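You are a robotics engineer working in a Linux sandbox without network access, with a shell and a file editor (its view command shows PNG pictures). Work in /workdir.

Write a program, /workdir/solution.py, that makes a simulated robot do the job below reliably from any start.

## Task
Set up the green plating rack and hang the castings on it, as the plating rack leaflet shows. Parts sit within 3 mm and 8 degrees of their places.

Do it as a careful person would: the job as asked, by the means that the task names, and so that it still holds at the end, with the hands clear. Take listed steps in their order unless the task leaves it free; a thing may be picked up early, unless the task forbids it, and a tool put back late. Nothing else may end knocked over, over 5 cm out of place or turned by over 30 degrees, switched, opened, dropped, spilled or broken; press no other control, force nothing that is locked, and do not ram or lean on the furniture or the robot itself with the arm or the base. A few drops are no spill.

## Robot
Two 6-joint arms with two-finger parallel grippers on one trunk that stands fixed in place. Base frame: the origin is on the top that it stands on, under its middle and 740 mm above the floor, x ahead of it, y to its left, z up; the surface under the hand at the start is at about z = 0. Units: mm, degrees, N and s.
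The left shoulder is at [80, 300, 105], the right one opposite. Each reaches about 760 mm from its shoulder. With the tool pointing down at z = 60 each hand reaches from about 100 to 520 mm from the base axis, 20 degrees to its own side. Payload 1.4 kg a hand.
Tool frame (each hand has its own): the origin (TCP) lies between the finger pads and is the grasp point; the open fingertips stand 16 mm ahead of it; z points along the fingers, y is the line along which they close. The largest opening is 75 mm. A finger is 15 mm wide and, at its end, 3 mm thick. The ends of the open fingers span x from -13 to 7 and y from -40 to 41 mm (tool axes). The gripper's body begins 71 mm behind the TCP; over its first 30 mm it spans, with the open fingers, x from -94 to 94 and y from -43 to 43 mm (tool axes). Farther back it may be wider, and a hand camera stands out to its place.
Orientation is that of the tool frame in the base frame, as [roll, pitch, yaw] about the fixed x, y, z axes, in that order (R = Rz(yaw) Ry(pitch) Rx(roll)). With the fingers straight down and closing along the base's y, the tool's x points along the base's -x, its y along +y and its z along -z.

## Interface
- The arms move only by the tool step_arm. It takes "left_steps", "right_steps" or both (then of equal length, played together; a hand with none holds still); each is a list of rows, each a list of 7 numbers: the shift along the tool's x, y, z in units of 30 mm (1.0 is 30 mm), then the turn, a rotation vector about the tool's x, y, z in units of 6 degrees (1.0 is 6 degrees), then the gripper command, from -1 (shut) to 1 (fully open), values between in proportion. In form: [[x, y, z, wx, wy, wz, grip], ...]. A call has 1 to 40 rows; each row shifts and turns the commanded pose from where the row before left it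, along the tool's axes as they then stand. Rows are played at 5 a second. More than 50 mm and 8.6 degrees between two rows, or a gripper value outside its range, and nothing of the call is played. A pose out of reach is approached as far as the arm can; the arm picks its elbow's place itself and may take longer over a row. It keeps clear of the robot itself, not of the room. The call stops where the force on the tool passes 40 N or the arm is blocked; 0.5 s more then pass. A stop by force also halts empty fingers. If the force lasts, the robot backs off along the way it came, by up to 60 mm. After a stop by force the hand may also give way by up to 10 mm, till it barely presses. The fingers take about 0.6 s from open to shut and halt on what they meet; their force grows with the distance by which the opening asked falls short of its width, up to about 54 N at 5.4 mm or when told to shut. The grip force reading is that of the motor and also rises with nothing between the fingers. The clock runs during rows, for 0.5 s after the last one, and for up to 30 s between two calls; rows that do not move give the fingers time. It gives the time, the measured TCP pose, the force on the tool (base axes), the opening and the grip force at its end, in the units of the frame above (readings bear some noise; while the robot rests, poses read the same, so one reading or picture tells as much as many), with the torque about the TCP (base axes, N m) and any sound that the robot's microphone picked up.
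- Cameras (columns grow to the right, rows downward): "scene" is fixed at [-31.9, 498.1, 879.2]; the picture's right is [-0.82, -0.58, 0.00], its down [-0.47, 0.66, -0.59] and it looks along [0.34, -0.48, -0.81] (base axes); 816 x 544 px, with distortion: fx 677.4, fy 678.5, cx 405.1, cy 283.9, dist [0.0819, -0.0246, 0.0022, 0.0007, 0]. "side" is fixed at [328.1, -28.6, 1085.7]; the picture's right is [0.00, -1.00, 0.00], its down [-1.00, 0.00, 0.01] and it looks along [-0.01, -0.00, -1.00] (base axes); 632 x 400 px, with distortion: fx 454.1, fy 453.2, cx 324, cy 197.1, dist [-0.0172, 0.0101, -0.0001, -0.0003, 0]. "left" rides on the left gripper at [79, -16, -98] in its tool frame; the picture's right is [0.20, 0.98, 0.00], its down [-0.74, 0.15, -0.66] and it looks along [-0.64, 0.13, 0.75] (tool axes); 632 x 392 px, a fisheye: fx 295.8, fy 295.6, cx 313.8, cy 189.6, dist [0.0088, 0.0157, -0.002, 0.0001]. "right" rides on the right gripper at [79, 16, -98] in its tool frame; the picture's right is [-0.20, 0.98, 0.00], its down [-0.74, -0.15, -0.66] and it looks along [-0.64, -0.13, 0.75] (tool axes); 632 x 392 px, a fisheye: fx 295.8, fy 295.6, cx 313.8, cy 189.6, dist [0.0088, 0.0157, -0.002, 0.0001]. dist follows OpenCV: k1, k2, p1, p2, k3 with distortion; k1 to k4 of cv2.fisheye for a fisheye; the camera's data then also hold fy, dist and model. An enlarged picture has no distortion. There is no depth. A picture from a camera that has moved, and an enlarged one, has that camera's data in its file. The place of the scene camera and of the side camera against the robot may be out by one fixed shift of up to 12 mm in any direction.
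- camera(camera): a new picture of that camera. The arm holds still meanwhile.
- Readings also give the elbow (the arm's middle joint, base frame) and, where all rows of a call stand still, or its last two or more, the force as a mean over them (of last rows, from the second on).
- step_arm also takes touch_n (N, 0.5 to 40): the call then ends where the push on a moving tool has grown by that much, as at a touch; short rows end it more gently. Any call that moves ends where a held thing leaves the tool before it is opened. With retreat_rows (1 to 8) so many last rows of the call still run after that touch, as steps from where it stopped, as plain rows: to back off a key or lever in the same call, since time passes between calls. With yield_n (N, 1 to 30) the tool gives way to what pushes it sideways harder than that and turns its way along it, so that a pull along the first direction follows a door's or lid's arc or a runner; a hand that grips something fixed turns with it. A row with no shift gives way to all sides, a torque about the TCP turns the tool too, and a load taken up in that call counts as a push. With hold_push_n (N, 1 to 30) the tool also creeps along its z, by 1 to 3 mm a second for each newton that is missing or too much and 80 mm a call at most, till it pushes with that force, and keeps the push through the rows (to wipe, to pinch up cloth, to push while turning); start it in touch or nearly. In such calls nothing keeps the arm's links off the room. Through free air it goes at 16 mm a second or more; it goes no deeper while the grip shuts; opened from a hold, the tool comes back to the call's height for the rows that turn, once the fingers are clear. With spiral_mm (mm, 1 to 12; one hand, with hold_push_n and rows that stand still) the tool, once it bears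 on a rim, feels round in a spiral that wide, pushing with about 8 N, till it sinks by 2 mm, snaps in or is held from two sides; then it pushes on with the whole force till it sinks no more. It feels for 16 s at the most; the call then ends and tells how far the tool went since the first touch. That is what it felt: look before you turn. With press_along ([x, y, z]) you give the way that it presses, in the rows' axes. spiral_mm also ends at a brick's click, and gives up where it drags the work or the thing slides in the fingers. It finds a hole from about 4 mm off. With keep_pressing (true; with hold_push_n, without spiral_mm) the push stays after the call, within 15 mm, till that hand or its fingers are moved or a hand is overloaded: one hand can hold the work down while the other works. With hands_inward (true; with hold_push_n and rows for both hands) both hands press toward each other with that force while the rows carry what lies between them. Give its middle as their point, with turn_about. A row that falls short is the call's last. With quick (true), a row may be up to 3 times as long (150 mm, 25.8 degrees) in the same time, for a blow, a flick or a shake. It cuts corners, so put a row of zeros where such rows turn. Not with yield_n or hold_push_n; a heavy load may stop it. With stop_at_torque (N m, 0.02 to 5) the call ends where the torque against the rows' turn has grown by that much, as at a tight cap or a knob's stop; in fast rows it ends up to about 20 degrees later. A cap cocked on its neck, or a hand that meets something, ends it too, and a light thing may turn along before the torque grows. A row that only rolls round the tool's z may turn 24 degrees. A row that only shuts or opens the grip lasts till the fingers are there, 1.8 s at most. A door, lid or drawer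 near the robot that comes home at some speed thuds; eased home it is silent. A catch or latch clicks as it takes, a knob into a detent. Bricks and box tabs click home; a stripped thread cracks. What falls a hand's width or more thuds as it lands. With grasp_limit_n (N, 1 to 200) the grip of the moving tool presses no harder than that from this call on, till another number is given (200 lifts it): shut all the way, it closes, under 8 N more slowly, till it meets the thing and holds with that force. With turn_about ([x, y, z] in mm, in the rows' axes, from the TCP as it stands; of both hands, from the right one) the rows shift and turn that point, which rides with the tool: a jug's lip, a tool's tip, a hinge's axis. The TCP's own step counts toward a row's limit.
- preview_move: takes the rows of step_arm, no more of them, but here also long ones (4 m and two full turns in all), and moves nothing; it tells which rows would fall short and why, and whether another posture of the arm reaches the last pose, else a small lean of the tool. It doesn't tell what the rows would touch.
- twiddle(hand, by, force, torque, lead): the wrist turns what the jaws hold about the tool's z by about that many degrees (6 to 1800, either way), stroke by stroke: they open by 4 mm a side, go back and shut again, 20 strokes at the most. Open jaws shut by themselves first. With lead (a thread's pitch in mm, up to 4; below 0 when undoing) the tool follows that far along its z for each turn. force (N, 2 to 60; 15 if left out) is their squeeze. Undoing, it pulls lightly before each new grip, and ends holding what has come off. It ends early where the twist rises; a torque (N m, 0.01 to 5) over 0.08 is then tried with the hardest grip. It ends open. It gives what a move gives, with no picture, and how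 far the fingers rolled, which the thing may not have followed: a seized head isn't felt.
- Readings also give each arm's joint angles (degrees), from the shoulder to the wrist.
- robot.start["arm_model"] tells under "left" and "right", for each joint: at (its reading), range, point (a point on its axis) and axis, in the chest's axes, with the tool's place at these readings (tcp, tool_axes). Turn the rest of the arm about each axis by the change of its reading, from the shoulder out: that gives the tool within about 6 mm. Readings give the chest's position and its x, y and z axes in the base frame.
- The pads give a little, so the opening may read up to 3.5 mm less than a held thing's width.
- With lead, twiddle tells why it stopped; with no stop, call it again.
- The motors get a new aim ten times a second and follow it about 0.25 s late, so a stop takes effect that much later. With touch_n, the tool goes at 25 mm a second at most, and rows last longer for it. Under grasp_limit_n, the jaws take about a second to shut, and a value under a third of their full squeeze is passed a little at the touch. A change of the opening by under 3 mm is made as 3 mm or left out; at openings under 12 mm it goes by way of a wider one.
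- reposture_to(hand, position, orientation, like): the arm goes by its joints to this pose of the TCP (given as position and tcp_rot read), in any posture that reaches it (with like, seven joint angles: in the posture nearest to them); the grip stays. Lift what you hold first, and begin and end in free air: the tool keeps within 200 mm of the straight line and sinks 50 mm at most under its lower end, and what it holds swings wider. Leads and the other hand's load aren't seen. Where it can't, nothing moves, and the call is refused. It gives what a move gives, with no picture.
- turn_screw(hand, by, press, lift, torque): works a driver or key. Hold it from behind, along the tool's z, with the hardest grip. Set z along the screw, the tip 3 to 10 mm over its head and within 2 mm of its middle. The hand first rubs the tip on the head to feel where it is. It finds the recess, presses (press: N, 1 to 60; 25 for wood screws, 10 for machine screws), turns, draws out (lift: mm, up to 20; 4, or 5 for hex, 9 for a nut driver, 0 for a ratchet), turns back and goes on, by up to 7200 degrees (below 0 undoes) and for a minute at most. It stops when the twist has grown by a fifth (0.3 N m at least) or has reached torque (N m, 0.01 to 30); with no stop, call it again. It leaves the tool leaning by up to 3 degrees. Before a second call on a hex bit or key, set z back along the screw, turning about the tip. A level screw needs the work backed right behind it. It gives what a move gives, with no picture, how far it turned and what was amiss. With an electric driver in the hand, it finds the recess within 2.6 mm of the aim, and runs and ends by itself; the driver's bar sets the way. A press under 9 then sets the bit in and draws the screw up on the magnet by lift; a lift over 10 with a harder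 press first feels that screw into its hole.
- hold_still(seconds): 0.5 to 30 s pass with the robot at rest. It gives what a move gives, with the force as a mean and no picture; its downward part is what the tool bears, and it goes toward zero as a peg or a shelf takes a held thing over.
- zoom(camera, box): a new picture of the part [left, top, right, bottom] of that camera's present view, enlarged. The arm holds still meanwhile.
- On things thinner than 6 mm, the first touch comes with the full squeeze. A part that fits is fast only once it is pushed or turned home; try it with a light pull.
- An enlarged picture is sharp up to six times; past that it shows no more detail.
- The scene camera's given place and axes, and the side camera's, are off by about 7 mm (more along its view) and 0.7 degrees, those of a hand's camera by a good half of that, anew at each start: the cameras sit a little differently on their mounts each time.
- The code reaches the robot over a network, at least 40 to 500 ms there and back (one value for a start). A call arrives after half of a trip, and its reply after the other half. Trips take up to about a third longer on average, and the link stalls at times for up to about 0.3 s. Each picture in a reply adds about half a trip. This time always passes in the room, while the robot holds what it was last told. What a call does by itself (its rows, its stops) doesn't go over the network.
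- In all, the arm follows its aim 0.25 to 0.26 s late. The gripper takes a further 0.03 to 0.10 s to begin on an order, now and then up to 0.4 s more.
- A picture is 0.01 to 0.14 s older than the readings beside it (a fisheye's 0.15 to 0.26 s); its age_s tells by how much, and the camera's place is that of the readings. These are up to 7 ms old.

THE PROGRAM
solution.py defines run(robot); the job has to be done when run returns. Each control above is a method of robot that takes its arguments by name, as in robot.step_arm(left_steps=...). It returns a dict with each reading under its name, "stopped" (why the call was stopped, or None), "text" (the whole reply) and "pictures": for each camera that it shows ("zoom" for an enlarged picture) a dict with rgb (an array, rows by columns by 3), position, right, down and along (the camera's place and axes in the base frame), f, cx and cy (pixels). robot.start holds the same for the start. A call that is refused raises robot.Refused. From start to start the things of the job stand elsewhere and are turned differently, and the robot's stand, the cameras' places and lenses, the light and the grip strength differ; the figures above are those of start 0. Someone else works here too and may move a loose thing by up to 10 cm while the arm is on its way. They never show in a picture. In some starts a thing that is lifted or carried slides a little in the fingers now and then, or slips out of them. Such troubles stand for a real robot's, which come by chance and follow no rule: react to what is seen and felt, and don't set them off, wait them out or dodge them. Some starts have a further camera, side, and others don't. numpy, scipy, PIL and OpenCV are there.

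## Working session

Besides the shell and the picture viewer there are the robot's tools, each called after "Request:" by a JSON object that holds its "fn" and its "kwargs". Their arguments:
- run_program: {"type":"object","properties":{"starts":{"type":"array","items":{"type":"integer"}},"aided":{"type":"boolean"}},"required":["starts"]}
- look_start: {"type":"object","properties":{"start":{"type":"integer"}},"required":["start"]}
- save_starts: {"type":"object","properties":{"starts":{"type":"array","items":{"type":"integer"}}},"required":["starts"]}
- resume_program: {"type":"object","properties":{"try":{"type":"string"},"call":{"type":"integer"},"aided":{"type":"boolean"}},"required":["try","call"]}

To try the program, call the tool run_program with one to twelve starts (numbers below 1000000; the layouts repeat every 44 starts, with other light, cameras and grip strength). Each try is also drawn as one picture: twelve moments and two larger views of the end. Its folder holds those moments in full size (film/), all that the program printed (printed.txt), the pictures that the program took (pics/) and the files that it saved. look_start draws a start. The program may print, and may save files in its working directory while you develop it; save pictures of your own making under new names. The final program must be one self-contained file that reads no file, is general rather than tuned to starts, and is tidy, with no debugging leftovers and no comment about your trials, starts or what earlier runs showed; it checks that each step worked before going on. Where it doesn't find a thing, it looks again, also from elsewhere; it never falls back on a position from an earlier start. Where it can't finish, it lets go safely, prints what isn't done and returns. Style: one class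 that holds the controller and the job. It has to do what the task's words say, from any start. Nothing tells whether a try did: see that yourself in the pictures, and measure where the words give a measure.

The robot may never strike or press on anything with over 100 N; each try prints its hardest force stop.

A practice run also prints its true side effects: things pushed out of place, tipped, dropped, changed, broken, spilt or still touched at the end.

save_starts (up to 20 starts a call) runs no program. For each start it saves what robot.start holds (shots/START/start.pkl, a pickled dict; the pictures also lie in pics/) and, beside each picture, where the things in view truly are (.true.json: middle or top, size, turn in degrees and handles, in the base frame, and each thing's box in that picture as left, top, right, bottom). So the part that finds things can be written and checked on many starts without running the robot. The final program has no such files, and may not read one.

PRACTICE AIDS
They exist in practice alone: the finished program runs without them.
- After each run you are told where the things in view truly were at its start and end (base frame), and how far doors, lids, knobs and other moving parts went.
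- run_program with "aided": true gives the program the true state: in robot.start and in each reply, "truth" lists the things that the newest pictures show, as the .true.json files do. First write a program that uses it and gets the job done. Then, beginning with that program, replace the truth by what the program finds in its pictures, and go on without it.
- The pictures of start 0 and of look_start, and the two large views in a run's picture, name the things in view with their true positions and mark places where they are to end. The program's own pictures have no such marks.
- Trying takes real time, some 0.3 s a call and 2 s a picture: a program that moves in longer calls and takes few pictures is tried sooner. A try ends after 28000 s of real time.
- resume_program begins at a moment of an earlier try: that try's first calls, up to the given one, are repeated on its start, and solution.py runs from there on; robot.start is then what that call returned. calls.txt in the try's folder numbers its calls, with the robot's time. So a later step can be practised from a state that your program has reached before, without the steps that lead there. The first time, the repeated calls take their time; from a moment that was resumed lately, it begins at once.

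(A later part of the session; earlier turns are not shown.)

Request:
{"fn": "run_program", "kwargs": {"starts": [44,51], "aided": true}}

```text
start 44: the program ran to its end; ended at 1274 s after 601 calls; force stops 0; side effects: none; picture: runs/043_start44/film.png
truly, at the start (base frame, mm): plating rack frame middle [393.0, 29.0, 108.0], turned -92.0 degrees; pronged bar middle [368.0, 214.0, 9.0], turned -4.0 degrees; pronged bar middle [418.0, 280.0, 9.0], turned 1.0 degrees; pronged bar middle [398.0, 354.0, 9.0], turned -5.0 degrees; cast ring middle [273.0, -87.0, 12.0], turned 178.0 degrees; cast ring middle [163.0, 4.0, 12.0], turned -35.0 degrees; cast ring middle [355.0, -337.0, 12.0], turned 143.0 degrees; cast ring middle [269.0, 26.0, 12.0], turned 91.0 degrees; cast medium hoop middle [329.0, -228.0, 20.0], turned -83.0 degrees; cast medium hoop middle [368.0, -223.0, 20.0], turned -83.0 degrees; cast medium hoop middle [408.0, -218.0, 20.0], turned -83.0 degrees; cast medium hoop middle [448.0, -213.0, 20.0], turned -83.0 degrees; cast large hoop middle [322.0, -172.0, 23.0], turned -83.0 degrees; cast large hoop middle [361.0, -167.0, 23.0], turned -83.0 degrees; cast large hoop middle [401.0, -162.0, 23.0], turned -83.0 degrees; cast large hoop middle [441.0, -157.0, 23.0], turned -83.0 degrees
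truly, at the end (base frame, mm): plating rack frame middle [393.0, 29.0, 108.0], turned -92.0 degrees; pronged bar middle [322.0, 33.0, 71.0], turned -92.0 degrees; pronged bar middle [367.0, 31.0, 121.0], turned -92.0 degrees; pronged bar middle [412.0, 29.0, 171.0], turned -92.0 degrees; cast ring middle [410.0, 55.0, 155.0], turned 86.0 degrees; cast ring middle [412.0, 106.0, 155.0], turned 88.0 degrees; cast ring middle [409.0, 3.0, 155.0], turned 89.0 degrees; cast ring middle [407.0, -49.0, 155.0], turned 86.0 degrees; cast medium hoop middle [368.0, 109.0, 101.0], turned -91.0 degrees; cast medium hoop middle [366.0, 57.0, 101.0], turned -92.0 degrees; cast medium hoop middle [363.0, 5.0, 101.0], turned -93.0 degrees; cast medium hoop middle [363.0, -47.0, 102.0], turned -93.0 degrees; cast large hoop middle [324.0, 110.0, 48.0], turned -91.0 degrees; cast large hoop middle [317.0, -45.0, 48.0], turned -94.0 degrees; cast large hoop middle [321.0, 59.0, 49.0], turned -92.0 degrees; cast large hoop middle [319.0, 7.0, 48.0], turned -92.0 degrees
b1.0/0 b1.3/1 b0.9/2 r0.4/0 r0.8/1 r0.3/1 r0.8/1 m0.9/0 m1.0/0 m0.8/1 m1.2/1 l0.9/1 l1.0/1 l1.0/1 l0.5/1 h1.6/2 h1.5/2

start 51: the program ran to its end; ended at 1670 s after 701 calls; force stops 0; side effects: none; picture: runs/043_start51/film.png
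truly, at the start (base frame, mm): plating rack frame middle [388.0, 83.0, 108.0], turned -93.0 degrees; pronged bar middle [363.0, 256.0, 9.0], turned 177.0 degrees; pronged bar middle [397.0, 323.0, 9.0], turned -1.0 degrees; pronged bar middle [363.0, 392.0, 9.0], turned -2.0 degrees; cast ring middle [134.0, -219.0, 12.0], turned -46.0 degrees; cast ring middle [286.0, -270.0, 12.0], turned 13.0 degrees; cast ring middle [145.0, -38.0, 12.0], turned 160.0 degrees; cast ring middle [470.0, -165.0, 12.0], turned -96.0 degrees; cast medium hoop middle [303.0, -151.0, 20.0], turned -88.0 degrees; cast medium hoop middle [343.0, -149.0, 20.0], turned -88.0 degrees; cast medium hoop middle [383.0, -148.0, 20.0], turned -88.0 degrees; cast medium hoop middle [423.0, -146.0, 20.0], turned -88.0 degrees; cast large hoop middle [301.0, -95.0, 23.0], turned -88.0 degrees; cast large hoop middle [341.0, -93.0, 23.0], turned -88.0 degrees; cast large hoop middle [381.0, -92.0, 23.0], turned -88.0 degrees; cast large hoop middle [421.0, -90.0, 23.0], turned -88.0 degrees
truly, at the end (base frame, mm): plating rack frame middle [388.0, 82.0, 108.0], turned -93.0 degrees; pronged bar middle [407.0, 82.0, 171.0], turned -93.0 degrees; pronged bar middle [317.0, 87.0, 71.0], turned -93.0 degrees; pronged bar middle [362.0, 85.0, 121.0], turned -93.0 degrees; cast ring middle [401.0, 4.0, 155.0], turned 86.0 degrees; cast ring middle [406.0, 108.0, 155.0], turned 87.0 degrees; cast ring middle [409.0, 160.0, 155.0], turned -93.0 degrees; cast ring middle [403.0, 56.0, 155.0], turned -94.0 degrees; cast medium hoop middle [365.0, 163.0, 102.0], turned -93.0 degrees; cast medium hoop middle [361.0, 111.0, 101.0], turned -93.0 degrees; cast medium hoop middle [360.0, 59.0, 102.0],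 turned -93.0 degrees; cast medium hoop middle [356.0, 7.0, 101.0], turned -94.0 degrees; cast large hoop middle [320.0, 166.0, 48.0], turned -92.0 degrees; cast large hoop middle [311.0, 9.0, 48.0], turned -95.0 degrees; cast large hoop middle [316.0, 113.0, 49.0], turned -96.0 degrees; cast large hoop middle [314.0, 62.0, 48.0], turned -93.0 degrees
b1.0/1 b0.7/0 b0.1/1 r0.4/2 r0.5/2 r0.5/1 r0.8/1 m0.7/1 m0.7/1 m1.8/1 m1.3/1 l1.3/2 l1.0/1 l0.6/2 l1.3/2 h1.3/3 h1.5/3
```

```bash
cd /workdir; ./sm.sh 43.44; ./sm.sh 43.51
```

```text
[138] forced bar; [138] look_closer bar; [218] -> right [266 29 12.] via (([260., -80., 12.]), -120) 9.9; [230] TOUCH .3 [-.1 .3 -.2 -.3 -.1 .1]; [261] forced ring; [261] look_closer ring; [371] forced medium; [371] look_closer medium; [475] forced large; [475] look_closer large; [514] turn_hook hook; [529] -> left [187 194 6.] via (([260., 200., 6.]), 120) 9.1; [542] TOUCH 2.2 [1.4 -.4 -1.9 0 .3 -.2]; [576] turn_hook hook; [596] forced hook; [596] look_closer hook; 

[113] -> left [367 247 9.] via (([305., 280., 9.]), -30) 15.6; [126] TOUCH .9 [.6 -.2 -1.3 .3 .1 .1]; [162] forced bar; [162] look_closer bar; [219] -> right [473 -164 12.] via (([440., -280., 12.]), 0) 10.7; [233] TOUCH -1.2 [.6 .9 1 -.2 -.2 -.]; [260] -> left [137 -217 12.] via (([170., -200., 12.]), 60) 20.1; [274] TOUCH 2.2 [-2.1 -.6 -1.1 .1 -.2 -.]; [306] forced ring; [306] look_closer ring; [420] forced medium; [420] look_closer medium; [478] -> right [384 -91 23.] via (([215., -80., 18.]), 120) 6.3; [491] TOUCH 1.0 [.4 -.7 -.9 0 -.1 .]; [520] -> right [424 -89 23.] via (([260., -40., 18.]), -120) 8.0; [533] TOUCH 1.7 [-1.8 .3 -1.2 0 -.2 -.1]; [565] forced large; [565] look_closer large; [606] turn_hook hook; [619] -> left [142 116 6.] via (([215., 200., 6.]), 150) 8.2;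 [633] TOUCH 1.4 [-.5 1.5 -1.5 -.6 -.2 -.1]; [661] !! RACK MOVED [388.0, 82.0, 108.0] -93.0 0; [671] turn_hook hook; [694] forced hook; [694] look_closer hook; 
```

View /workdir/runs/043_start51/film.png

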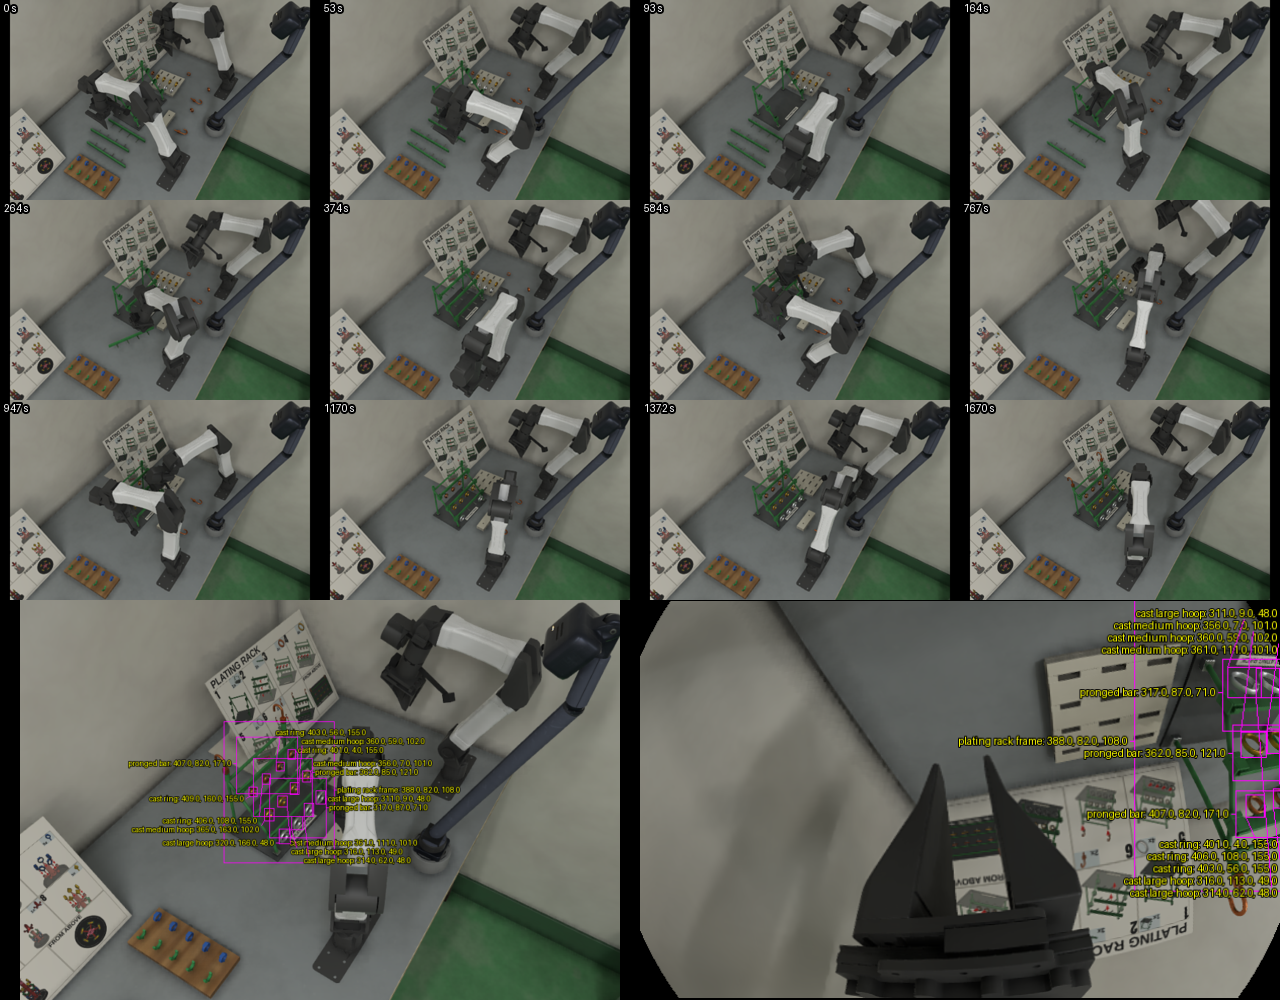

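```bash
cd /workdir && cp -r src old/src_043 && cat src/p0.py src/p1.py
```

```text
"""Sets up the plating rack: three bars, twelve castings and two hooks.

Every thing is found by fitting the outline of its shape to enlarged pictures.  The rack's frame doubles as the
gauge by which the arms and the cameras are calibrated.  Lengths are in mm, angles in degrees, poses are 4 x 4.
"""
import functools
import itertools
from types import SimpleNamespace as Bag

import cv2
import numpy as np
from numpy.linalg import inv, norm
from scipy import ndimage
from scipy.sparse.csgraph import dijkstra
from scipy.spatial import ConvexHull
from scipy.spatial.distance import cdist
from scipy.spatial.transform import Rotation

# ---------------------------------------------------------------- poses and kinematics

UP = np.array([0., 0., 1.])
JOINTS = [((60, 300, 104.9), 2), ((20, 0, 0), 1), ((0, 0, 264), 1), ((-60, 0, 245), 1), ((0, 0, 74), 0),
          ((0, 0, 0), 2)]  # each joint's offset from the one before, and its axis
TCP = np.array([44, 0, 166.27])
LOWEST = np.array([-148., -88, 25, -88, -84, -118])
HIGHEST = np.array([148., 118, 175, 88, 84, 118])


def unit(v):
    v = np.asarray(v, float)
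    return v / (norm(v, axis=-1, keepdims=True) + 1e-12)


def frame(x=0., y=0., z=0., rx=0., ry=0., rz=0.):
    """The pose with this position and rotation vector."""
    pose = np.eye(4)
    pose[:3, :3] = cv2.Rodrigues(np.radians([rx, ry, rz]))[0]
    pose[:3, 3] = x, y, z
    return pose


def twist(pose):
    """The six numbers from which frame() makes this pose."""
    return np.r_[pose[:3, 3], np.degrees(cv2.Rodrigues(pose[:3, :3].copy())[0].ravel())]


def apply(pose, points):
    return np.asarray(points, float) @ pose[:3, :3].T + pose[:3, 3]


def heading(pose):
    return np.degrees(np.arctan2(pose[1, 0], pose[0, 0]))


def carrier(about):
    """Takes a small motion from the frame `about` into the frame in which that is given."""
    carry = np.kron(np.eye(2), about[:3, :3])
    carry[:3, 3:] = np.radians(np.cross(about[:3, 3], about[:3, :3].T).T)
    return carry


def spread(sigmas, about=np.eye(4)):
    """The covariance of a small motion whose six parts are independent in the frame `about`."""
    return carrier(about) @ np.diag(np.square(sigmas)) @ carrier(about).T


def chain(side, q):
    """The frames of the six joints and of the tool."""
    pose, frames = np.eye(4), []
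    for (offset, axis), angle in zip(JOINTS, np.radians(q)):
        step, a, b = np.eye(4), (axis + 1) % 3, (axis + 2) % 3
        step[a, a] = step[b, b] = np.cos(angle)
        step[b, a], step[a, b] = np.sin(angle), -np.sin(angle)
        step[:3, 3] = offset[0], side * offset[1], offset[2]
        pose = pose @ step
        frames.append(pose)
    tool = pose.copy()
    tool[:3, 3] = apply(pose, TCP)
    return np.array(frames + [tool])


def joint_axes(frames):
    return np.array([pose[:3, axis] for pose, (_, axis) in zip(frames, JOINTS)])


def jacobian(frames, point):
    """Shift of `point` and turn of the tool, in base axes, for a degree of each joint."""
    axes = joint_axes(frames)
    return np.vstack([np.radians(np.cross(axes, point - frames[:6, :3, 3])).T, axes.T])


def gravity(frames):
    """The rough torque (N m) that the arm's own weight puts on each joint."""
    at = frames[:6, :3, 3]
    masses = np.array([0, 1.4, 1., .8, 0, .8])
    centres = np.vstack([(at[:5] + at[1:]) / 2, apply(frames[5], [3, 0, 70])])
    levers = np.einsum('jk,jkc->jc', np.triu(np.tile(masses, (6, 1))), centres[None] - at[:, None])
    return 9.81e-3 * (np.cross(UP, levers) * joint_axes(frames)).sum(1)


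def angles_for(side, pose):
    """The joint angles for one tool pose or a stack of them; NaN where it is out of reach."""
    axes = pose[..., :3, :3]
    wrist = pose[..., :3, 3] - axes @ TCP - np.multiply(JOINTS[0][0], [1, side, 1])
    swing = np.arctan2(wrist[..., 1], wrist[..., 0])
    cos, sin = np.cos(swing)[..., None], np.sin(swing)[..., None]
    out, across = cos * axes[..., 0, :] + sin * axes[..., 1, :], cos * axes[..., 1, :] - sin * axes[..., 0, :]
    pitch = np.arctan2(out[..., 2], axes[..., 2, 2]) % (2 * np.pi)
    reach = np.hypot(wrist[..., 0], wrist[..., 1]) - 20 - 74 * np.sin(pitch)
    height = wrist[..., 2] - 74 * np.cos(pitch)
    upper, fore = 264, np.hypot(60, 245)
    bend = (reach ** 2 + height ** 2 - upper ** 2 - fore ** 2) / (2 * upper * fore)
    bend = np.arccos(np.where(abs(bend) <= 1, bend, np.nan))
    shoulder = np.arctan2(reach, height) - np.arctan2(fore * np.sin(bend), upper + fore * np.cos(bend))
    elbow = bend + np.arctan2(60, 245)
    return np.degrees(np.stack([swing, shoulder, elbow, pitch - shoulder - elbow,
                                -np.arcsin(np.clip(across[..., 2], -1, 1)),
                                np.arctan2(across[..., 0], across[..., 1])], -1))


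def leeway(q):
    """How many degrees are left to the nearest joint limit, or until the wrist comes too near to the first joint's axis."""
    wrist = 20 + np.sin(np.radians(np.cumsum(q[..., 1:4], -1) - [0, 14, 0])) @ [264, 252, 74]
    return np.nan_to_num(np.minimum(np.minimum(q - LOWEST, HIGHEST - q).min(-1), (wrist - 50) / 5), nan=-99.)


# ---------------------------------------------------------------- shapes
# A shape has edges (rows of point, tangent, two limits for the outward normal, radius), convex hulls that
# paint it into a picture, and rounded boxes (pose, half sizes and radius) for keeping clear of it.

CORNERS = np.array(list(itertools.product((-1., 1.), repeat=3)))


def edge_rows(points, tangent, limit_a=0., limit_b=0., radius=0.):
    rows = np.zeros((len(points), 13))
    rows[:, :3], rows[:, 3:6], rows[:, 6:9], rows[:, 9:12], rows[:, 12] = points, tangent, limit_a, limit_b, radius
    return rows


def dotted(a, b, spacing):
    count = max(1, round(norm(b - a) / spacing))
    return a + (b - a) * ((np.arange(count) + .5) / count)[:, None]


def convex(points, spacing=3., radius=0.):
    points = np.array(points, float)
    hull, edges = ConvexHull(points), []
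    for i, neighbours in enumerate(hull.neighbors):
        for j in neighbours[neighbours > i]:
            m, n = hull.equations[[i, j], :3]
            if m @ n < .9999:
                a, b = points[np.intersect1d(hull.simplices[i], hull.simplices[j])]
                edges.append(edge_rows(dotted(a, b, spacing), unit(b - a), m - n * (m @ n), n - m * (m @ n), radius))
    return Bag(edges=np.vstack(edges), hulls=[points], boxes=[])


def brick(corner_a, corner_b, spacing=3., radius=.5):
    middle, half = np.add(corner_a, corner_b) / 2, abs(np.subtract(corner_a, corner_b)) / 2 - radius
    return Bag(edges=convex(middle + CORNERS * half, spacing, radius).edges,
               hulls=[middle + CORNERS * (half + .7 * radius)], boxes=[(frame(*middle), [*half, radius])])


def rod(a, b, radius, spacing=4., ends=False):
    a, b = np.array(a, float), np.array(b, float)
    pose, along = frame(*(a + b) / 2), unit(b - a)
    first = unit(np.cross(along, np.eye(3)[np.argmin(abs(along))]))
    pose[:3, :3] = np.array([first, np.cross(along, first), along]).T
    angles = np.arange(16)[:, None] * np.pi / 8
    spokes = np.cos(angles) * pose[:3, 0] + np.sin(angles) * pose[:3, 1]
    edges = [edge_rows(dotted(a, b, spacing), along, radius=radius)]
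    if ends:
        edges += [edge_rows(end + radius * spokes, np.cross(along, spokes), way, spokes)
                  for end, way in ((a, -along), (b, along))]
    size = [radius / 4, radius / 4, max(0, norm(b - a) / 2 - .75 * radius), .75 * radius]
    return Bag(edges=np.vstack(edges), hulls=[np.vstack([a + radius * spokes, b + radius * spokes])],
               boxes=[(pose, size if ends else [0, 0, norm(b - a) / 2, radius])])


def union(pieces, colour, coloured_from=-np.inf, sheen=0.):
    """A shape that is bare steel up to x = coloured_from; its tall faces look grey at angles whose sine is below `sheen`."""
    boxes = [box for piece in pieces for box in piece.boxes]
    hulls = np.array([np.resize(hull, (32, 3)) for piece in pieces for hull in piece.hulls])
    low, high = hulls.min((0, 1)), hulls.max((0, 1))
    edges = np.vstack([piece.edges for piece in pieces])
    sparse = np.unique((edges[:, :3] / 6).round(), axis=0, return_index=True)[1]
    return Bag(edges=edges, hulls=hulls, colour=colour, coloured_from=coloured_from, sheen=sheen,
               middle=(low + high) / 2, half=(high - low) / 2, balls=edges[sparse][:, [0, 1, 2, 12]],
               box_poses=np.array([inv(pose) for pose, _ in boxes]), box_sizes=np.array([size for _, size in boxes]))


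# The rack's frame has its origin under the middle of its plate, x to the back and y to the left.
POCKETS = [(-59.9, 77.06), (-14.9, 127.06), (30.1, 177.06)]  # x and top, from the low bar to the top bar
POCKET_DEPTH = 15.
PLATE = np.array([85., 125., 4.])  # half its length and width, and its thickness
POST_X, POST_Y, POST_TOP = 64., 108., 215.
PRONGS = (-78., -26., 26., 78.)
RADIUS = {'ring': 11.7, 'medium hoop': 15., 'large hoop': 18.}
WALL = 2.3


def rack_shape():
    pieces = [rod([63.9, -POST_Y, 190.3], [63.9, POST_Y, 190.3], 3.7)]
    rail_tops = [(x + 5.8, top - 19) for x, top in POCKETS[1:]] + [(67.2, 187.3)]
    for side in (-1, 1):
        y = side * POST_Y
        pieces += [rod([POST_X, y, 12], [POST_X, y, 193], 3.77), rod([-69.2, y, 12], [-58.4, y, 58], 3.77),
                   rod([POST_X, y, 193.3], [POST_X, y, POST_TOP], 6.76, 2, ends=True)]
        for (x, top), (rail_x, rail_z) in zip(POCKETS, rail_tops):
            pieces += [brick([x - 7.46, side * 100.1, top - 22.7], [x + 7.46, side * 119.8, top]),
                       rod([x + 6.3, y, top - 19], [rail_x, y, rail_z], 3.77)]
        for x in (-70, POST_X):
            pieces[0].boxes += brick([x - 8, y - 8, 0], [x + 8, y + 8, 10]).boxes
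    pieces[0].boxes += brick(PLATE * [-1, -1, -2], PLATE).boxes
    return union(pieces, 'green')


def bar_shape(with_body, with_prongs):
    """Origin in its middle, y along it, prongs toward -x; with the edges of its green body, its bare prongs or both."""
    body = [brick([-3, -115.5, -9], [3, 115.5, 9], 2, .9)]
    prongs = [brick([-25, y - 2.5, -9], [end, y + 2.5, top], 1.5, .2)
              for y in PRONGS for end, top in ((-3, -7), (-23.4, -3.5))]
    for piece in body * (not with_body) + prongs * (not with_prongs):
        piece.edges = piece.edges[:0]
    shape = union(body + prongs, 'green', -3.1, .27 * with_prongs)
    shape.balls = np.vstack([shape.balls, [[x, y, -6.5, 2.5] for x in (-22.5, -13) for y in PRONGS]])
    return shape


def casting_shape(radius, colour):
    """Origin in the middle, axis along x.  The more its rim mirrors the room, the smaller it looks."""
    scale = {'copper': 1.006, 'gold': 1.002, 'silver': .995}[colour]
    section = [(way * x, scale * (radius - depth)) for way in (-1, 1)
               for x, depth in ((3.3, WALL), (3.55, 1.4), (3.15, .35), (1.1, 0))]
    angles = np.linspace(0, 2 * np.pi, 25)
    pieces = [convex([[x, r * np.cos(a), r * np.sin(a)] for x, r in section for a in pair], 1.6)
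              for pair in zip(angles, angles[1:])]
    pieces[0].boxes = [(frame(rx=angle), [2.5, radius - 1, .4 * radius - 1, 1]) for angle in (0, 45, 90, 135)]
    return union(pieces, colour)


def hook_shape():
    """Origin in the middle of the collar, stem toward -z, curl toward +x."""
    curl = [[13 - 13 * np.cos(a), 0, 26 + 13 * np.sin(a)] for a in np.linspace(0, np.pi, 9)]
    wire = [[0, 0, 6.9]] + curl
    pieces = [brick([-5.9, -5.9, -6.9], [5.9, 5.9, 6.9], 1.5), rod([0, 0, -23.8], [0, 0, -6.9], 2.9, 1.5, ends=True),
              rod(curl[-1], [26, 0, 16], 2.75, 1.5, ends=True)]
    return union(pieces + [rod(a, b, 2.75, 1.5) for a, b in zip(wire, wire[1:])], 'copper')


SHAPES = {'frame': rack_shape(), 'bar': bar_shape(True, False), 'prongs': bar_shape(False, True), 'hook': hook_shape(),
          'ring': casting_shape(RADIUS['ring'], 'copper'),
          'medium hoop': casting_shape(RADIUS['medium hoop'], 'gold'),
          'large hoop': casting_shape(RADIUS['large hoop'], 'silver'),
          'tray': union([brick([-80, -76, 0], [80, 76, 12])], 'pale')}
CLOSE_UPS = {**SHAPES, 'bar': bar_shape(True, True)}

# A finger's cross-sections in the tool frame, less their rounding: z, from x, to x, inner and outer face.
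FINGER = np.array([[15.3, -2.9, 5.8, .76, 2.3], [6, -11.8, 6.3, .65, 3.8], [-8, -22.6, 6.2, .8, 6],
                   [-22, -34.8, 7, 1.6, 10.1], [-36, -50.2, 6.8, 3.2, 16.4], [-52, -94, 7.3, 3.2, 26],
                   [-66, -94, 7.3, 3.2, 27]])
FINGER_ROUNDING = .7


@functools.lru_cache
def hand_shape(opening):
    """The hand as its own camera sees it, with the edges of the fingers' ends."""
    pieces = [convex([[x, way * (opening / 2 + y), cut[0]] for cut in pair for x in cut[1:3] for y in cut[3:]],
                     1.5, FINGER_ROUNDING) for way in (-1, 1) for pair in zip(FINGER, FINGER[1:])]
    shape = union(pieces + [brick([-94, -66, -88], [9, 66, -58])], 'dark')
    shape.edges = shape.edges[shape.edges[:, 2] > -33]
    return shape


@functools.lru_cache
def hand_balls(side, opening):
    """Balls (x, y, z, radius) that cover the hand, with a margin that grows away from the fingertips."""
    balls = []
    for z in (15.3, 11.5, 7, 1, -6, -15, -25, -36, -44, -52, -64):
        low, high, inner, outer = (np.interp(-z, -FINGER[:, 0], FINGER[:, k]) for k in range(1, 5))
        margin = FINGER_ROUNDING + .08 * (16 - z)
        balls += [[x, way * (opening / 2 + y), z, margin] for way in (-1, 1) for y in (inner, outer)
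                  for x in np.linspace(low, high, 2 + int((high - low) / (7 + 2 * margin)))]
    balls += [[x, y, -74, 20] for x in np.linspace(-83, -4, 5) for y in np.linspace(-32, 32, 4)]
    balls += [[-44, 0, z, 42] for z in (-105, -135, -166)]
    balls += [[-15 + 103 * k, -18 * side * k, -120 + 12 * k, 16] for k in np.linspace(0, .8, 6)]
    return np.array(balls + [[88, -18 * side, -108, 24]])


def link_balls(frames):
    """Balls that cover an arm from its foot to its wrist, and the motor that stands out there."""
    at = frames[:, :3, 3]
    spine = [at[0] * [1, 1, .4], at[1], at[2], apply(frames[2], [-60, 0, 50]), at[3], at[4]]
    return np.array([[*(a + (b - a) * k), 50] for a, b in zip(spine, spine[1:])
                     for k in np.linspace(0, 1, 2 + int(norm(b - a) / 45))]
                    + [[*apply(frames[4], [-out, 0, 0]), 43] for out in (42, 68)])


def box_distance(points, half):
    outside = abs(points) - half
    return norm(np.maximum(outside, 0), axis=-1) + np.minimum(outside.max(-1), 0)


def gap_to(shape, pose, balls, enough):
    """The least distance from the balls to a shape, or `enough` where it is more."""
    points = (balls[:, :3] - pose[:3, 3]) @ pose[:3, :3]
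    near = box_distance(points - shape.middle, shape.half) - balls[:, 3] < enough + shape.half.max() / 5
    if not near.any():
        return enough
    local = points[near] @ shape.box_poses[:, :3, :3].transpose(0, 2, 1) + shape.box_poses[:, None, :3, 3]
    sizes = shape.box_sizes[:, None]
    return min(enough, (box_distance(local, sizes[..., :3]) - sizes[..., 3] - balls[near, 3]).min())
```

```bash
cd /workdir && cat src/p2.py
```

```text
# ---------------------------------------------------------------- fitting shapes to pictures
# A view is a picture without distortion: rgb, f, centre, the camera's pose, and a mask of what the robot hides.

EDGE_STRENGTH = {'green': .03, 'copper': .035, 'gold': .035, 'silver': .014, 'pale': .02, 'dark': .03}
# Pixels by which blur and glare may make a whole outline fatter or thinner.  On a finger's wedge that would hide a shift.
BLEED = {**dict.fromkeys(EDGE_STRENGTH, 1.), 'dark': .02}
GOOD_SCORE = {'green': .5, 'copper': .42, 'gold': .45, 'silver': .42}


def pixels(view, local):
    return local[..., :2] / np.maximum(local[..., 2:], 1) * view.f + view.centre


def project(view, points):
    return pixels(view, apply(inv(view.pose), points))


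def ground(view, pixel, height):
    """Where the ray through a pixel is at that height."""
    ray = view.pose[:3, :3] @ np.r_[pixel - view.centre, view.f]
    return view.pose[:3, 3] + ray * (height - view.pose[2, 3]) / min(ray[2], -1e-3)


def sample(image, at, outside=0):
    return cv2.remap(image, at.astype(np.float32), None, cv2.INTER_LINEAR, borderValue=outside)


def clipped(hull, level):
    """The part of a hull in which `level`, given at its corners, is positive."""
    keep = level > 0
    if keep.all() or not keep.any():
        return hull[keep]
    shares = level[keep] / (level[keep] - level[~keep, None])
    return np.unique(np.vstack([hull[keep], *(hull[keep] + (hull[~keep, None] - hull[keep]) * shares[..., None])]), axis=0)


def paint(view, hulls, pose=np.eye(4), mask=None, before=None):
    """Marks the pixels that these hulls cover, optionally only with what is nearer than the point `before`."""
    mask = np.zeros(view.rgb.shape[:2], np.uint8) if mask is None else mask
    limit = np.array([0, 0, 1e5]) if before is None else apply(inv(view.pose), before)
    for hull in apply(inv(view.pose) @ pose, hulls):
        hull = clipped(hull, hull[:, 2] - 15)
        hull = clipped(hull, (limit - hull) @ limit)
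        if len(hull):
            cv2.fillConvexPoly(mask, cv2.convexHull((8 * pixels(view, hull)).round().astype(np.int32)), 1, cv2.LINE_8, 3)
    return mask


def grown(mask, by):
    return cv2.dilate(mask, np.ones((2 * int(by) + 1,) * 2, np.uint8))


def tint(view, colour):
    """A picture that is the brighter the more a pixel has of this colour."""
    if colour not in view.cache:
        red, green, blue = cv2.split(cv2.GaussianBlur(view.rgb.astype(np.float32), (0, 0), .9))
        if colour == 'green':
            value = (green - np.maximum(red, blue)) / (green + 30)
        elif colour in ('copper', 'gold'):
            value = (red - blue) / (red + blue + 25)
        elif colour == 'silver':
            value = np.log(red + green + blue + 90) + 2 * (blue - red) / (red + blue + 100)
        else:
            value = np.log(red + green + blue + 90) * (-1 if colour == 'dark' else 1)
        view.cache[colour] = value
    return view.cache[colour]


def colour_response(view, colour, at, normals):
    """How well the picture shows, at each pixel in `at`, an edge of that colour with that row's normal (1: just)."""
    if ('slope', colour) not in view.cache:
        value = tint(view, colour) / (-8 * EDGE_STRENGTH[colour])
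        view.cache['slope', colour] = np.dstack([cv2.Sobel(value, -1, 1, 0), cv2.Sobel(value, -1, 0, 1)])
    slope = sample(view.cache['slope', colour], at)
    nx, ny = normals.astype(np.float32).T[:, :, None]
    across, along = slope[..., 0] * nx + slope[..., 1] * ny, slope[..., 1] * nx - slope[..., 0] * ny
    return (abs(across) if colour == 'silver' else across) - .8 * abs(along)


def edge_response(view, shape, points, at, normals):
    """The same for the edges at these points of a shape."""
    response, bare = colour_response(view, shape.colour, at, normals), points[:, 0] < shape.coloured_from
    if bare.any():
        response[bare] = colour_response(view, 'silver', at[bare], normals[bare])
    return response


def outline(view, shape, pose, hidden):
    """The visible points of a shape's outline: in its own frame, as pixels, with their outward normals."""
    to_camera = inv(view.pose) @ pose
    edges = np.vstack([shape.edges, shape.edges])
    rays = unit(edges[:, :3] - inv(to_camera)[:3, 3])
    normals = unit(np.cross(edges[:, 3:6], rays)) * np.repeat([[1], [-1]], len(shape.edges), 0)
    keep = np.ones(len(edges), bool)
    for limit in (edges[:, 6:9], edges[:, 9:12]):
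        glancing = shape.sheen * (edges[:, 12] > .4) * ((rays * limit).sum(1) > 0) * (abs(limit[:, 0]) < .5)
        keep &= (normals * limit).sum(1) >= glancing
    points = (edges[:, :3] + normals * edges[:, 12:])[keep]
    normals = unit(normals[keep] @ to_camera[:2, :3].T)
    local = apply(to_camera, points)
    at = pixels(view, local)
    keep = np.nonzero((local[:, 2] > 20) & (at > 5).all(1) & (at < np.subtract(hidden.shape[::-1], 6)).all(1))[0]
    covered = paint(view, shape.hulls, pose, hidden.copy())
    for step in (1.7, 3.5):
        probe = (at[keep] + step * normals[keep]).round().astype(int)
        keep = keep[covered[probe[:, 1], probe[:, 0]] == 0]
    return points[keep], at[keep], normals[keep]


def outline_length(view, shape, pose):
    """How many points a shape's outline would have if nothing hid it and the picture had no border."""
    roomy = Bag(f=view.f, pose=view.pose, centre=view.centre + 800 - project(view, pose[:3, 3]))
    return max(1, len(outline(roomy, shape, pose, np.zeros((1600, 1600), np.uint8))[0]))


def sensitivity(view, pose, points, normals):
    """How far each point's pixel moves along its normal for a small motion of the shape."""
    to_camera = inv(view.pose) @ pose
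    local = apply(to_camera, points)
    rows = np.c_[normals, -(normals * local[:, :2]).sum(1) / local[:, 2]] * view.f / local[:, 2:] @ to_camera[:3, :3]
    return np.c_[rows, np.radians(np.cross(points, rows))]


def slide(view, shape, pose, cov, hidden):
    """Moves a pose, within what its covariance allows, by the shift in the picture that suits its outline best."""
    points, at, normals = outline(view, shape, pose, hidden)
    if len(points) < 12:
        return 0., pose
    moves = sensitivity(view, pose, np.tile(points.mean(0), (2, 1)), np.eye(2))
    blur = moves @ cov @ moves.T + np.eye(2)
    reach = np.minimum(np.ceil(1.5 * np.sqrt(np.diag(blur))), 45)
    shifts = 2 * np.mgrid[-reach[0]:reach[0] + 1, -reach[1]:reach[1] + 1].transpose(1, 2, 0)
    some = slice(None, None, 1 + len(at) // 160)
    motions = cov @ moves.T @ inv(blur) @ shifts.reshape(-1, 2).T
    moved = np.dstack([sensitivity(view, pose, points[some], np.tile(axis, (len(at[some]), 1))).astype(np.float32)
                       @ motions.astype(np.float32) for axis in np.eye(2)])
    response = edge_response(view, shape, points[some], at[some, None].astype(np.float32) + moved, normals[some])
    score = cv2.GaussianBlur(np.clip(response, 0, 1.5).mean(0).reshape(shifts.shape[:2]), (0, 0), .8)
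    score = score * np.exp(-.03 * (shifts @ inv(blur) * shifts).sum(-1))
    return score.max(), pose @ frame(*motions[:, score.argmax()])


def nearest_edges(view, shape, points, at, normals, reach):
    """For each outline pixel, how far along its normal the likeliest edge lies, and whether there is one."""
    steps = np.arange(-reach - 1., reach + 2)
    response = edge_response(view, shape, points, at[:, None] + steps[:, None] * normals[:, None], normals)
    before, here, after = response[:, :-2], response[:, 1:-1], response[:, 2:]
    merit = ((here >= before) & (here > after) & (here > 1)) * np.sqrt(abs(here)) * np.exp(-(steps[1:-1] / reach) ** 2)
    best = np.arange(len(at)), merit.argmax(1)
    bend = np.minimum(before[best] - 2 * here[best] + after[best], -1e-6)
    return steps[1:-1][best[1]] + np.clip((before[best] - after[best]) / (2 * bend), -.5, .5), merit[best] > 0


def fit(view, shape, guess, cov, hidden, reaches=(12, 9, 7, 5, 4, 3), start=None):
    """Fits a shape's pose to a view.  The score is the share of its visible outline that lies on an edge."""
    pose = slide(view, shape, guess, cov, hidden)[1] if start is None else start
    prior = information = inv(cov)
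    for reach in reaches:
        points, at, normals = outline(view, shape, pose, hidden)
        count = len(points)
        if count < 12:
            return Bag(pose=guess, cov=cov, score=0., count=count)
        offsets, found = nearest_edges(view, shape, points, at, normals, reach)
        points, normals, targets = points[found], normals[found], (at + offsets[:, None] * normals)[found]
        for _ in range(3):
            misses = ((targets - project(view, apply(pose, points))) * normals).sum(1)
            weights = (3 / reach) ** 2 / (1 + (4 * misses / reach) ** 2) / 2
            rows = sensitivity(view, pose, points, normals)
            rows -= weights @ rows / (weights.sum() + BLEED[shape.colour] ** -2)
            information = rows.T @ (rows * weights[:, None]) + prior
            pull = rows.T @ (weights * misses) - prior @ twist(inv(guess) @ pose)
            pose = pose @ frame(*np.linalg.solve(information, pull))
    return Bag(pose=pose, cov=inv(information), score=(abs(misses) < 1.5).sum() / count, count=count)


def best_fit(view, shape, guesses, sigmas, hidden):
    """The best fit from several guesses, each uncertain by `sigmas` in upright axes."""
    starts = []
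    for guess in guesses:
        cov = spread(sigmas, inv(guess) @ frame(*guess[:3, 3]))
        starts.append((*slide(view, shape, guess, cov, hidden), guess, cov))
    starts.sort(key=lambda start: -start[0])
    fits = [fit(view, shape, guess, cov, hidden, start=pose) for _, pose, guess, cov in starts[:4]]
    return max(fits, key=lambda found: found.score * found.count / (found.count + 30))


def likeliest(fits, colour, margin=.12):
    """The first of these fits unless it lacks that margin and a later one is clearly better; None if none is good."""
    best = Bag(score=-1.)
    for found in fits:
        if found.score > best.score + .12 or found.score > GOOD_SCORE[colour] > best.score:
            best = found
        if best.score > GOOD_SCORE[colour] + margin:
            break
    return best if best.score > GOOD_SCORE[colour] else None


def support(view, shape, pose, hidden):
    """How strongly the picture shows a shape's outline just where it is."""
    points, at, normals = outline(view, shape, pose, hidden)
    if len(at) < 8:
        return 0.
    near = at[:, None] + np.arange(-1.5, 1.6)[:, None] * normals[:, None]
    return np.clip(edge_response(view, shape, points, near, normals).max(1), 0, 2).mean()


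def stands_out(view, shape, pose, hidden):
    """Whether a shape has more of its colour than what is around it.  A silver outline alone also fits a hole."""
    body = paint(view, shape.hulls, pose)
    inside, around = (tint(view, shape.colour)[mask > hidden] for mask in (body, grown(body, 7) - grown(body, 2)))
    return min(len(inside), len(around)) > 10 and np.percentile(inside, 70) - np.percentile(around, 70) > .05


def changes(view, before):
    """The pixels that differ from an earlier view by more than a shadow; the views' `marks` are the same four points."""
    new, warp = tint(view, 'pale'), cv2.getPerspectiveTransform(before.marks, view.marks)
    old = cv2.warpPerspective(tint(before, 'pale'), warp, new.shape[::-1], borderMode=cv2.BORDER_REPLICATE)
    shift = cv2.phaseCorrelate(*(image - cv2.blur(image, (9, 9)) for image in (old, new)))[0]
    change = new - ndimage.shift(old, np.clip(shift[::-1], -2, 2), order=1, mode='nearest')
    return (change > .08) | (change < -.3)


def filled(view, shape, pose, hidden, pixel_mask):
    """How much more of a mask lies within a shape's outline than around it."""
    body = paint(view, shape.hulls, pose)
    inside, around = (pixel_mask[mask > hidden] for mask in (body, grown(body, 7) - grown(body, 2)))
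    return (inside.sum() + 30) / (len(inside) + 60) - around.sum() / (len(around) + 60)


def bar_ends_show(view, pose, hidden):
    """Whether the green goes as far as a bar's ends and no farther.  Its outline also fits one prong along."""
    for middle in (-142, -89, 89, 142):
        at = project(view, apply(pose, np.linspace([0, middle - 14, 6], [0, middle + 14, 6], 12)))[None]
        green = sample(tint(view, 'green'), at)[sample(hidden, at, 1) == 0]
        if len(green) > 5 and (np.median(green) > .1) != (abs(middle) < 100):
            return False
    return True


def prong_tips_show(view, pose, hidden):
    """From -1 to 1: whether the prongs' tips are grey where they stand in front of a bar's green face."""
    if apply(inv(pose), view.pose[:3, 3])[0] > -25:
        return 0.
    face = paint(view, [CORNERS * [0, 114, 8] - [3, 0, 0]], pose)
    tips = paint(view, [CORNERS * [0, 1.5, 1.7] + [-25, y, -6.2] for y in PRONGS], pose) > hidden
    return np.sign(.08 - tint(view, 'green')[tips & (face > 0)]).sum() / (tips.sum() + 10)


def rack_guesses(view, unseen=0.):
    """Level poses at which the rack's frame covers the most green; what the robot hides counts as `unseen`."""
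    blur = 4 * view.f / max(250, norm(view.pose[:3, 3] - [350, 0, 100]))
    green = cv2.resize((tint(view, 'green') > .12).astype(np.uint8), None, fx=.5, fy=.5)
    green = cv2.morphologyEx(green, cv2.MORPH_TOPHAT, np.ones((2 * int(2.5 * blur) + 1,) * 2, np.uint8))
    nearness = np.exp(-np.square(cv2.distanceTransform(1 - green, cv2.DIST_L2, 3) / blur))
    nearness = np.pad(np.maximum(nearness, unseen * cv2.resize(view.hidden, green.shape[::-1])), 1)
    places = np.mgrid[150:600:9., -500:500:9., 0:1].reshape(3, -1).T
    to_camera, guesses = inv(view.pose), []
    for yaw in range(0, 360, 6):
        points = apply(to_camera @ frame(rz=yaw), SHAPES['frame'].balls[::7, :3])
        at = pixels(view, points + (places @ to_camera[:3, :3].T)[:, None]) / 2 + 1.5
        at = np.clip(at, 0, np.subtract(nearness.shape[::-1], 1)).astype(int)
        score = nearness[at[..., 1], at[..., 0]].mean(1)
        guesses.append((score.max(), frame(*places[score.argmax()], rz=yaw)))
    return [pose for _, pose in sorted(guesses, key=lambda guess: -guess[0])[:4]]


def tray_guesses(view, hidden, allowed):
    """Level poses on these cells of the map at which the tray covers a light square, if possible with gold on it."""
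    at = project(view, MAP_CELLS + [0, 0, 12])
    seen = sample(hidden, at, 1) == 0
    if not (seen & allowed).any():
        return []
    light = sample(tint(view, 'pale'), at)
    light = np.clip(light - np.percentile(light[seen & (norm(MAP_CELLS, axis=-1) < 700)], 35), 0, .3)
    cells = np.mgrid[-33:34, -33:34, 0:1][..., 0].transpose(1, 2, 0) * MAP_CELL

    def mean(image, area, unseen=0.):
        total, weight = cv2.filter2D(np.float32(np.dstack([image * seen, seen])), -1, area / area.sum()).transpose(2, 0, 1)
        return (total + .15 * unseen) / (weight + .15)

    scores = []
    for yaw in range(0, 90, 5):
        x, y, _ = apply(frame(rz=-yaw), cells).transpose(2, 0, 1)
        steps = [mean(light, (abs(out - 64) < 12) & (abs(along) < 76)) - mean(light, (abs(out - 92) < 12) & (abs(along) < 76), .05)
                 for out, along in ((x, y), (-x, y), (y, x), (-y, x))]
        scores.append(np.sum(steps, 0) + np.min(steps, 0))
    gold = mean(sample(tint(view, 'gold'), at) > .2, norm(cells, axis=-1) < 66)
    best = (np.max(scores, 0) + np.minimum(10 * gold, .2)) * allowed
    peaks = np.argwhere((best == ndimage.maximum_filter(best, 25)) & (best > .2))
    return [frame(*MAP_CELLS[cell], rz=5 * np.argmax(scores, 0)[cell])
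            for cell in sorted(map(tuple, peaks), key=lambda cell: -best[cell])[:3]]


def table_and_clutter(view):
    """The pixels that show the bare table, something light or coloured on it, and plain surfaces of another colour."""
    smooth = cv2.GaussianBlur(np.dstack([tint(view, 'pale'), 4 * tint(view, 'copper'), tint(view, 'green')]), (0, 0), 1.)
    slope = np.sqrt((cv2.Sobel(smooth, -1, 1, 0) ** 2 + cv2.Sobel(smooth, -1, 0, 1) ** 2).sum(-1)) / 8
    near = (paint(view, [CORNERS * [180, 380, 0] + [270, 0, 0]]) > 0) & (view.hidden == 0)
    calm = (slope < max(.011, 1.8 * np.median(slope[near]))) & (view.hidden == 0)
    off = smooth - np.median(smooth[near & calm], 0)
    light, colour = off[..., 0], norm(off[..., 1:], axis=-1)
    labels, count = ndimage.label(ndimage.binary_opening(calm & (colour < .13) & (abs(light) < .42), np.ones((5, 5))))
    typical = np.bincount(labels[(light > -.15) & (colour < .06)], minlength=count + 1)
    table = (typical > 80) & (typical > .25 * np.bincount(labels.ravel()))
    bare = ndimage.binary_dilation(table[labels] & (labels > 0), iterations=2)
    return bare, ~bare & ((light > -.1) | (colour > .1) & (light > -.35)), calm & (colour > .1)


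def blobs(view, mask, height):
    """The patches of a mask as they would lie at that height: middle, heading, length, width and mean colour."""
    count, labels, stats, _ = cv2.connectedComponentsWithStats(
        cv2.morphologyEx(mask.astype(np.uint8), cv2.MORPH_CLOSE, np.ones((3, 3), np.uint8)))
    for label in range(1, count):
        if stats[label, cv2.CC_STAT_AREA] < 20:
            continue
        rows, columns = np.nonzero(labels == label)
        rays = np.c_[np.c_[columns, rows] - view.centre, np.full(len(rows), view.f)] @ view.pose[:3, :3].T
        if (unit(rays)[:, 2] > -.3).any():
            continue
        spots = view.pose[:2, 3] + rays[:, :2] * (height - view.pose[2, 3]) / rays[:, 2:]
        middle, sides, angle = cv2.minAreaRect(spots.astype(np.float32))
        yield Bag(middle=np.r_[middle, height], heading=angle + 90 * (sides[1] > sides[0]), length=max(sides),
                  width=min(sides), rgb=view.rgb[rows, columns].mean(0))
```

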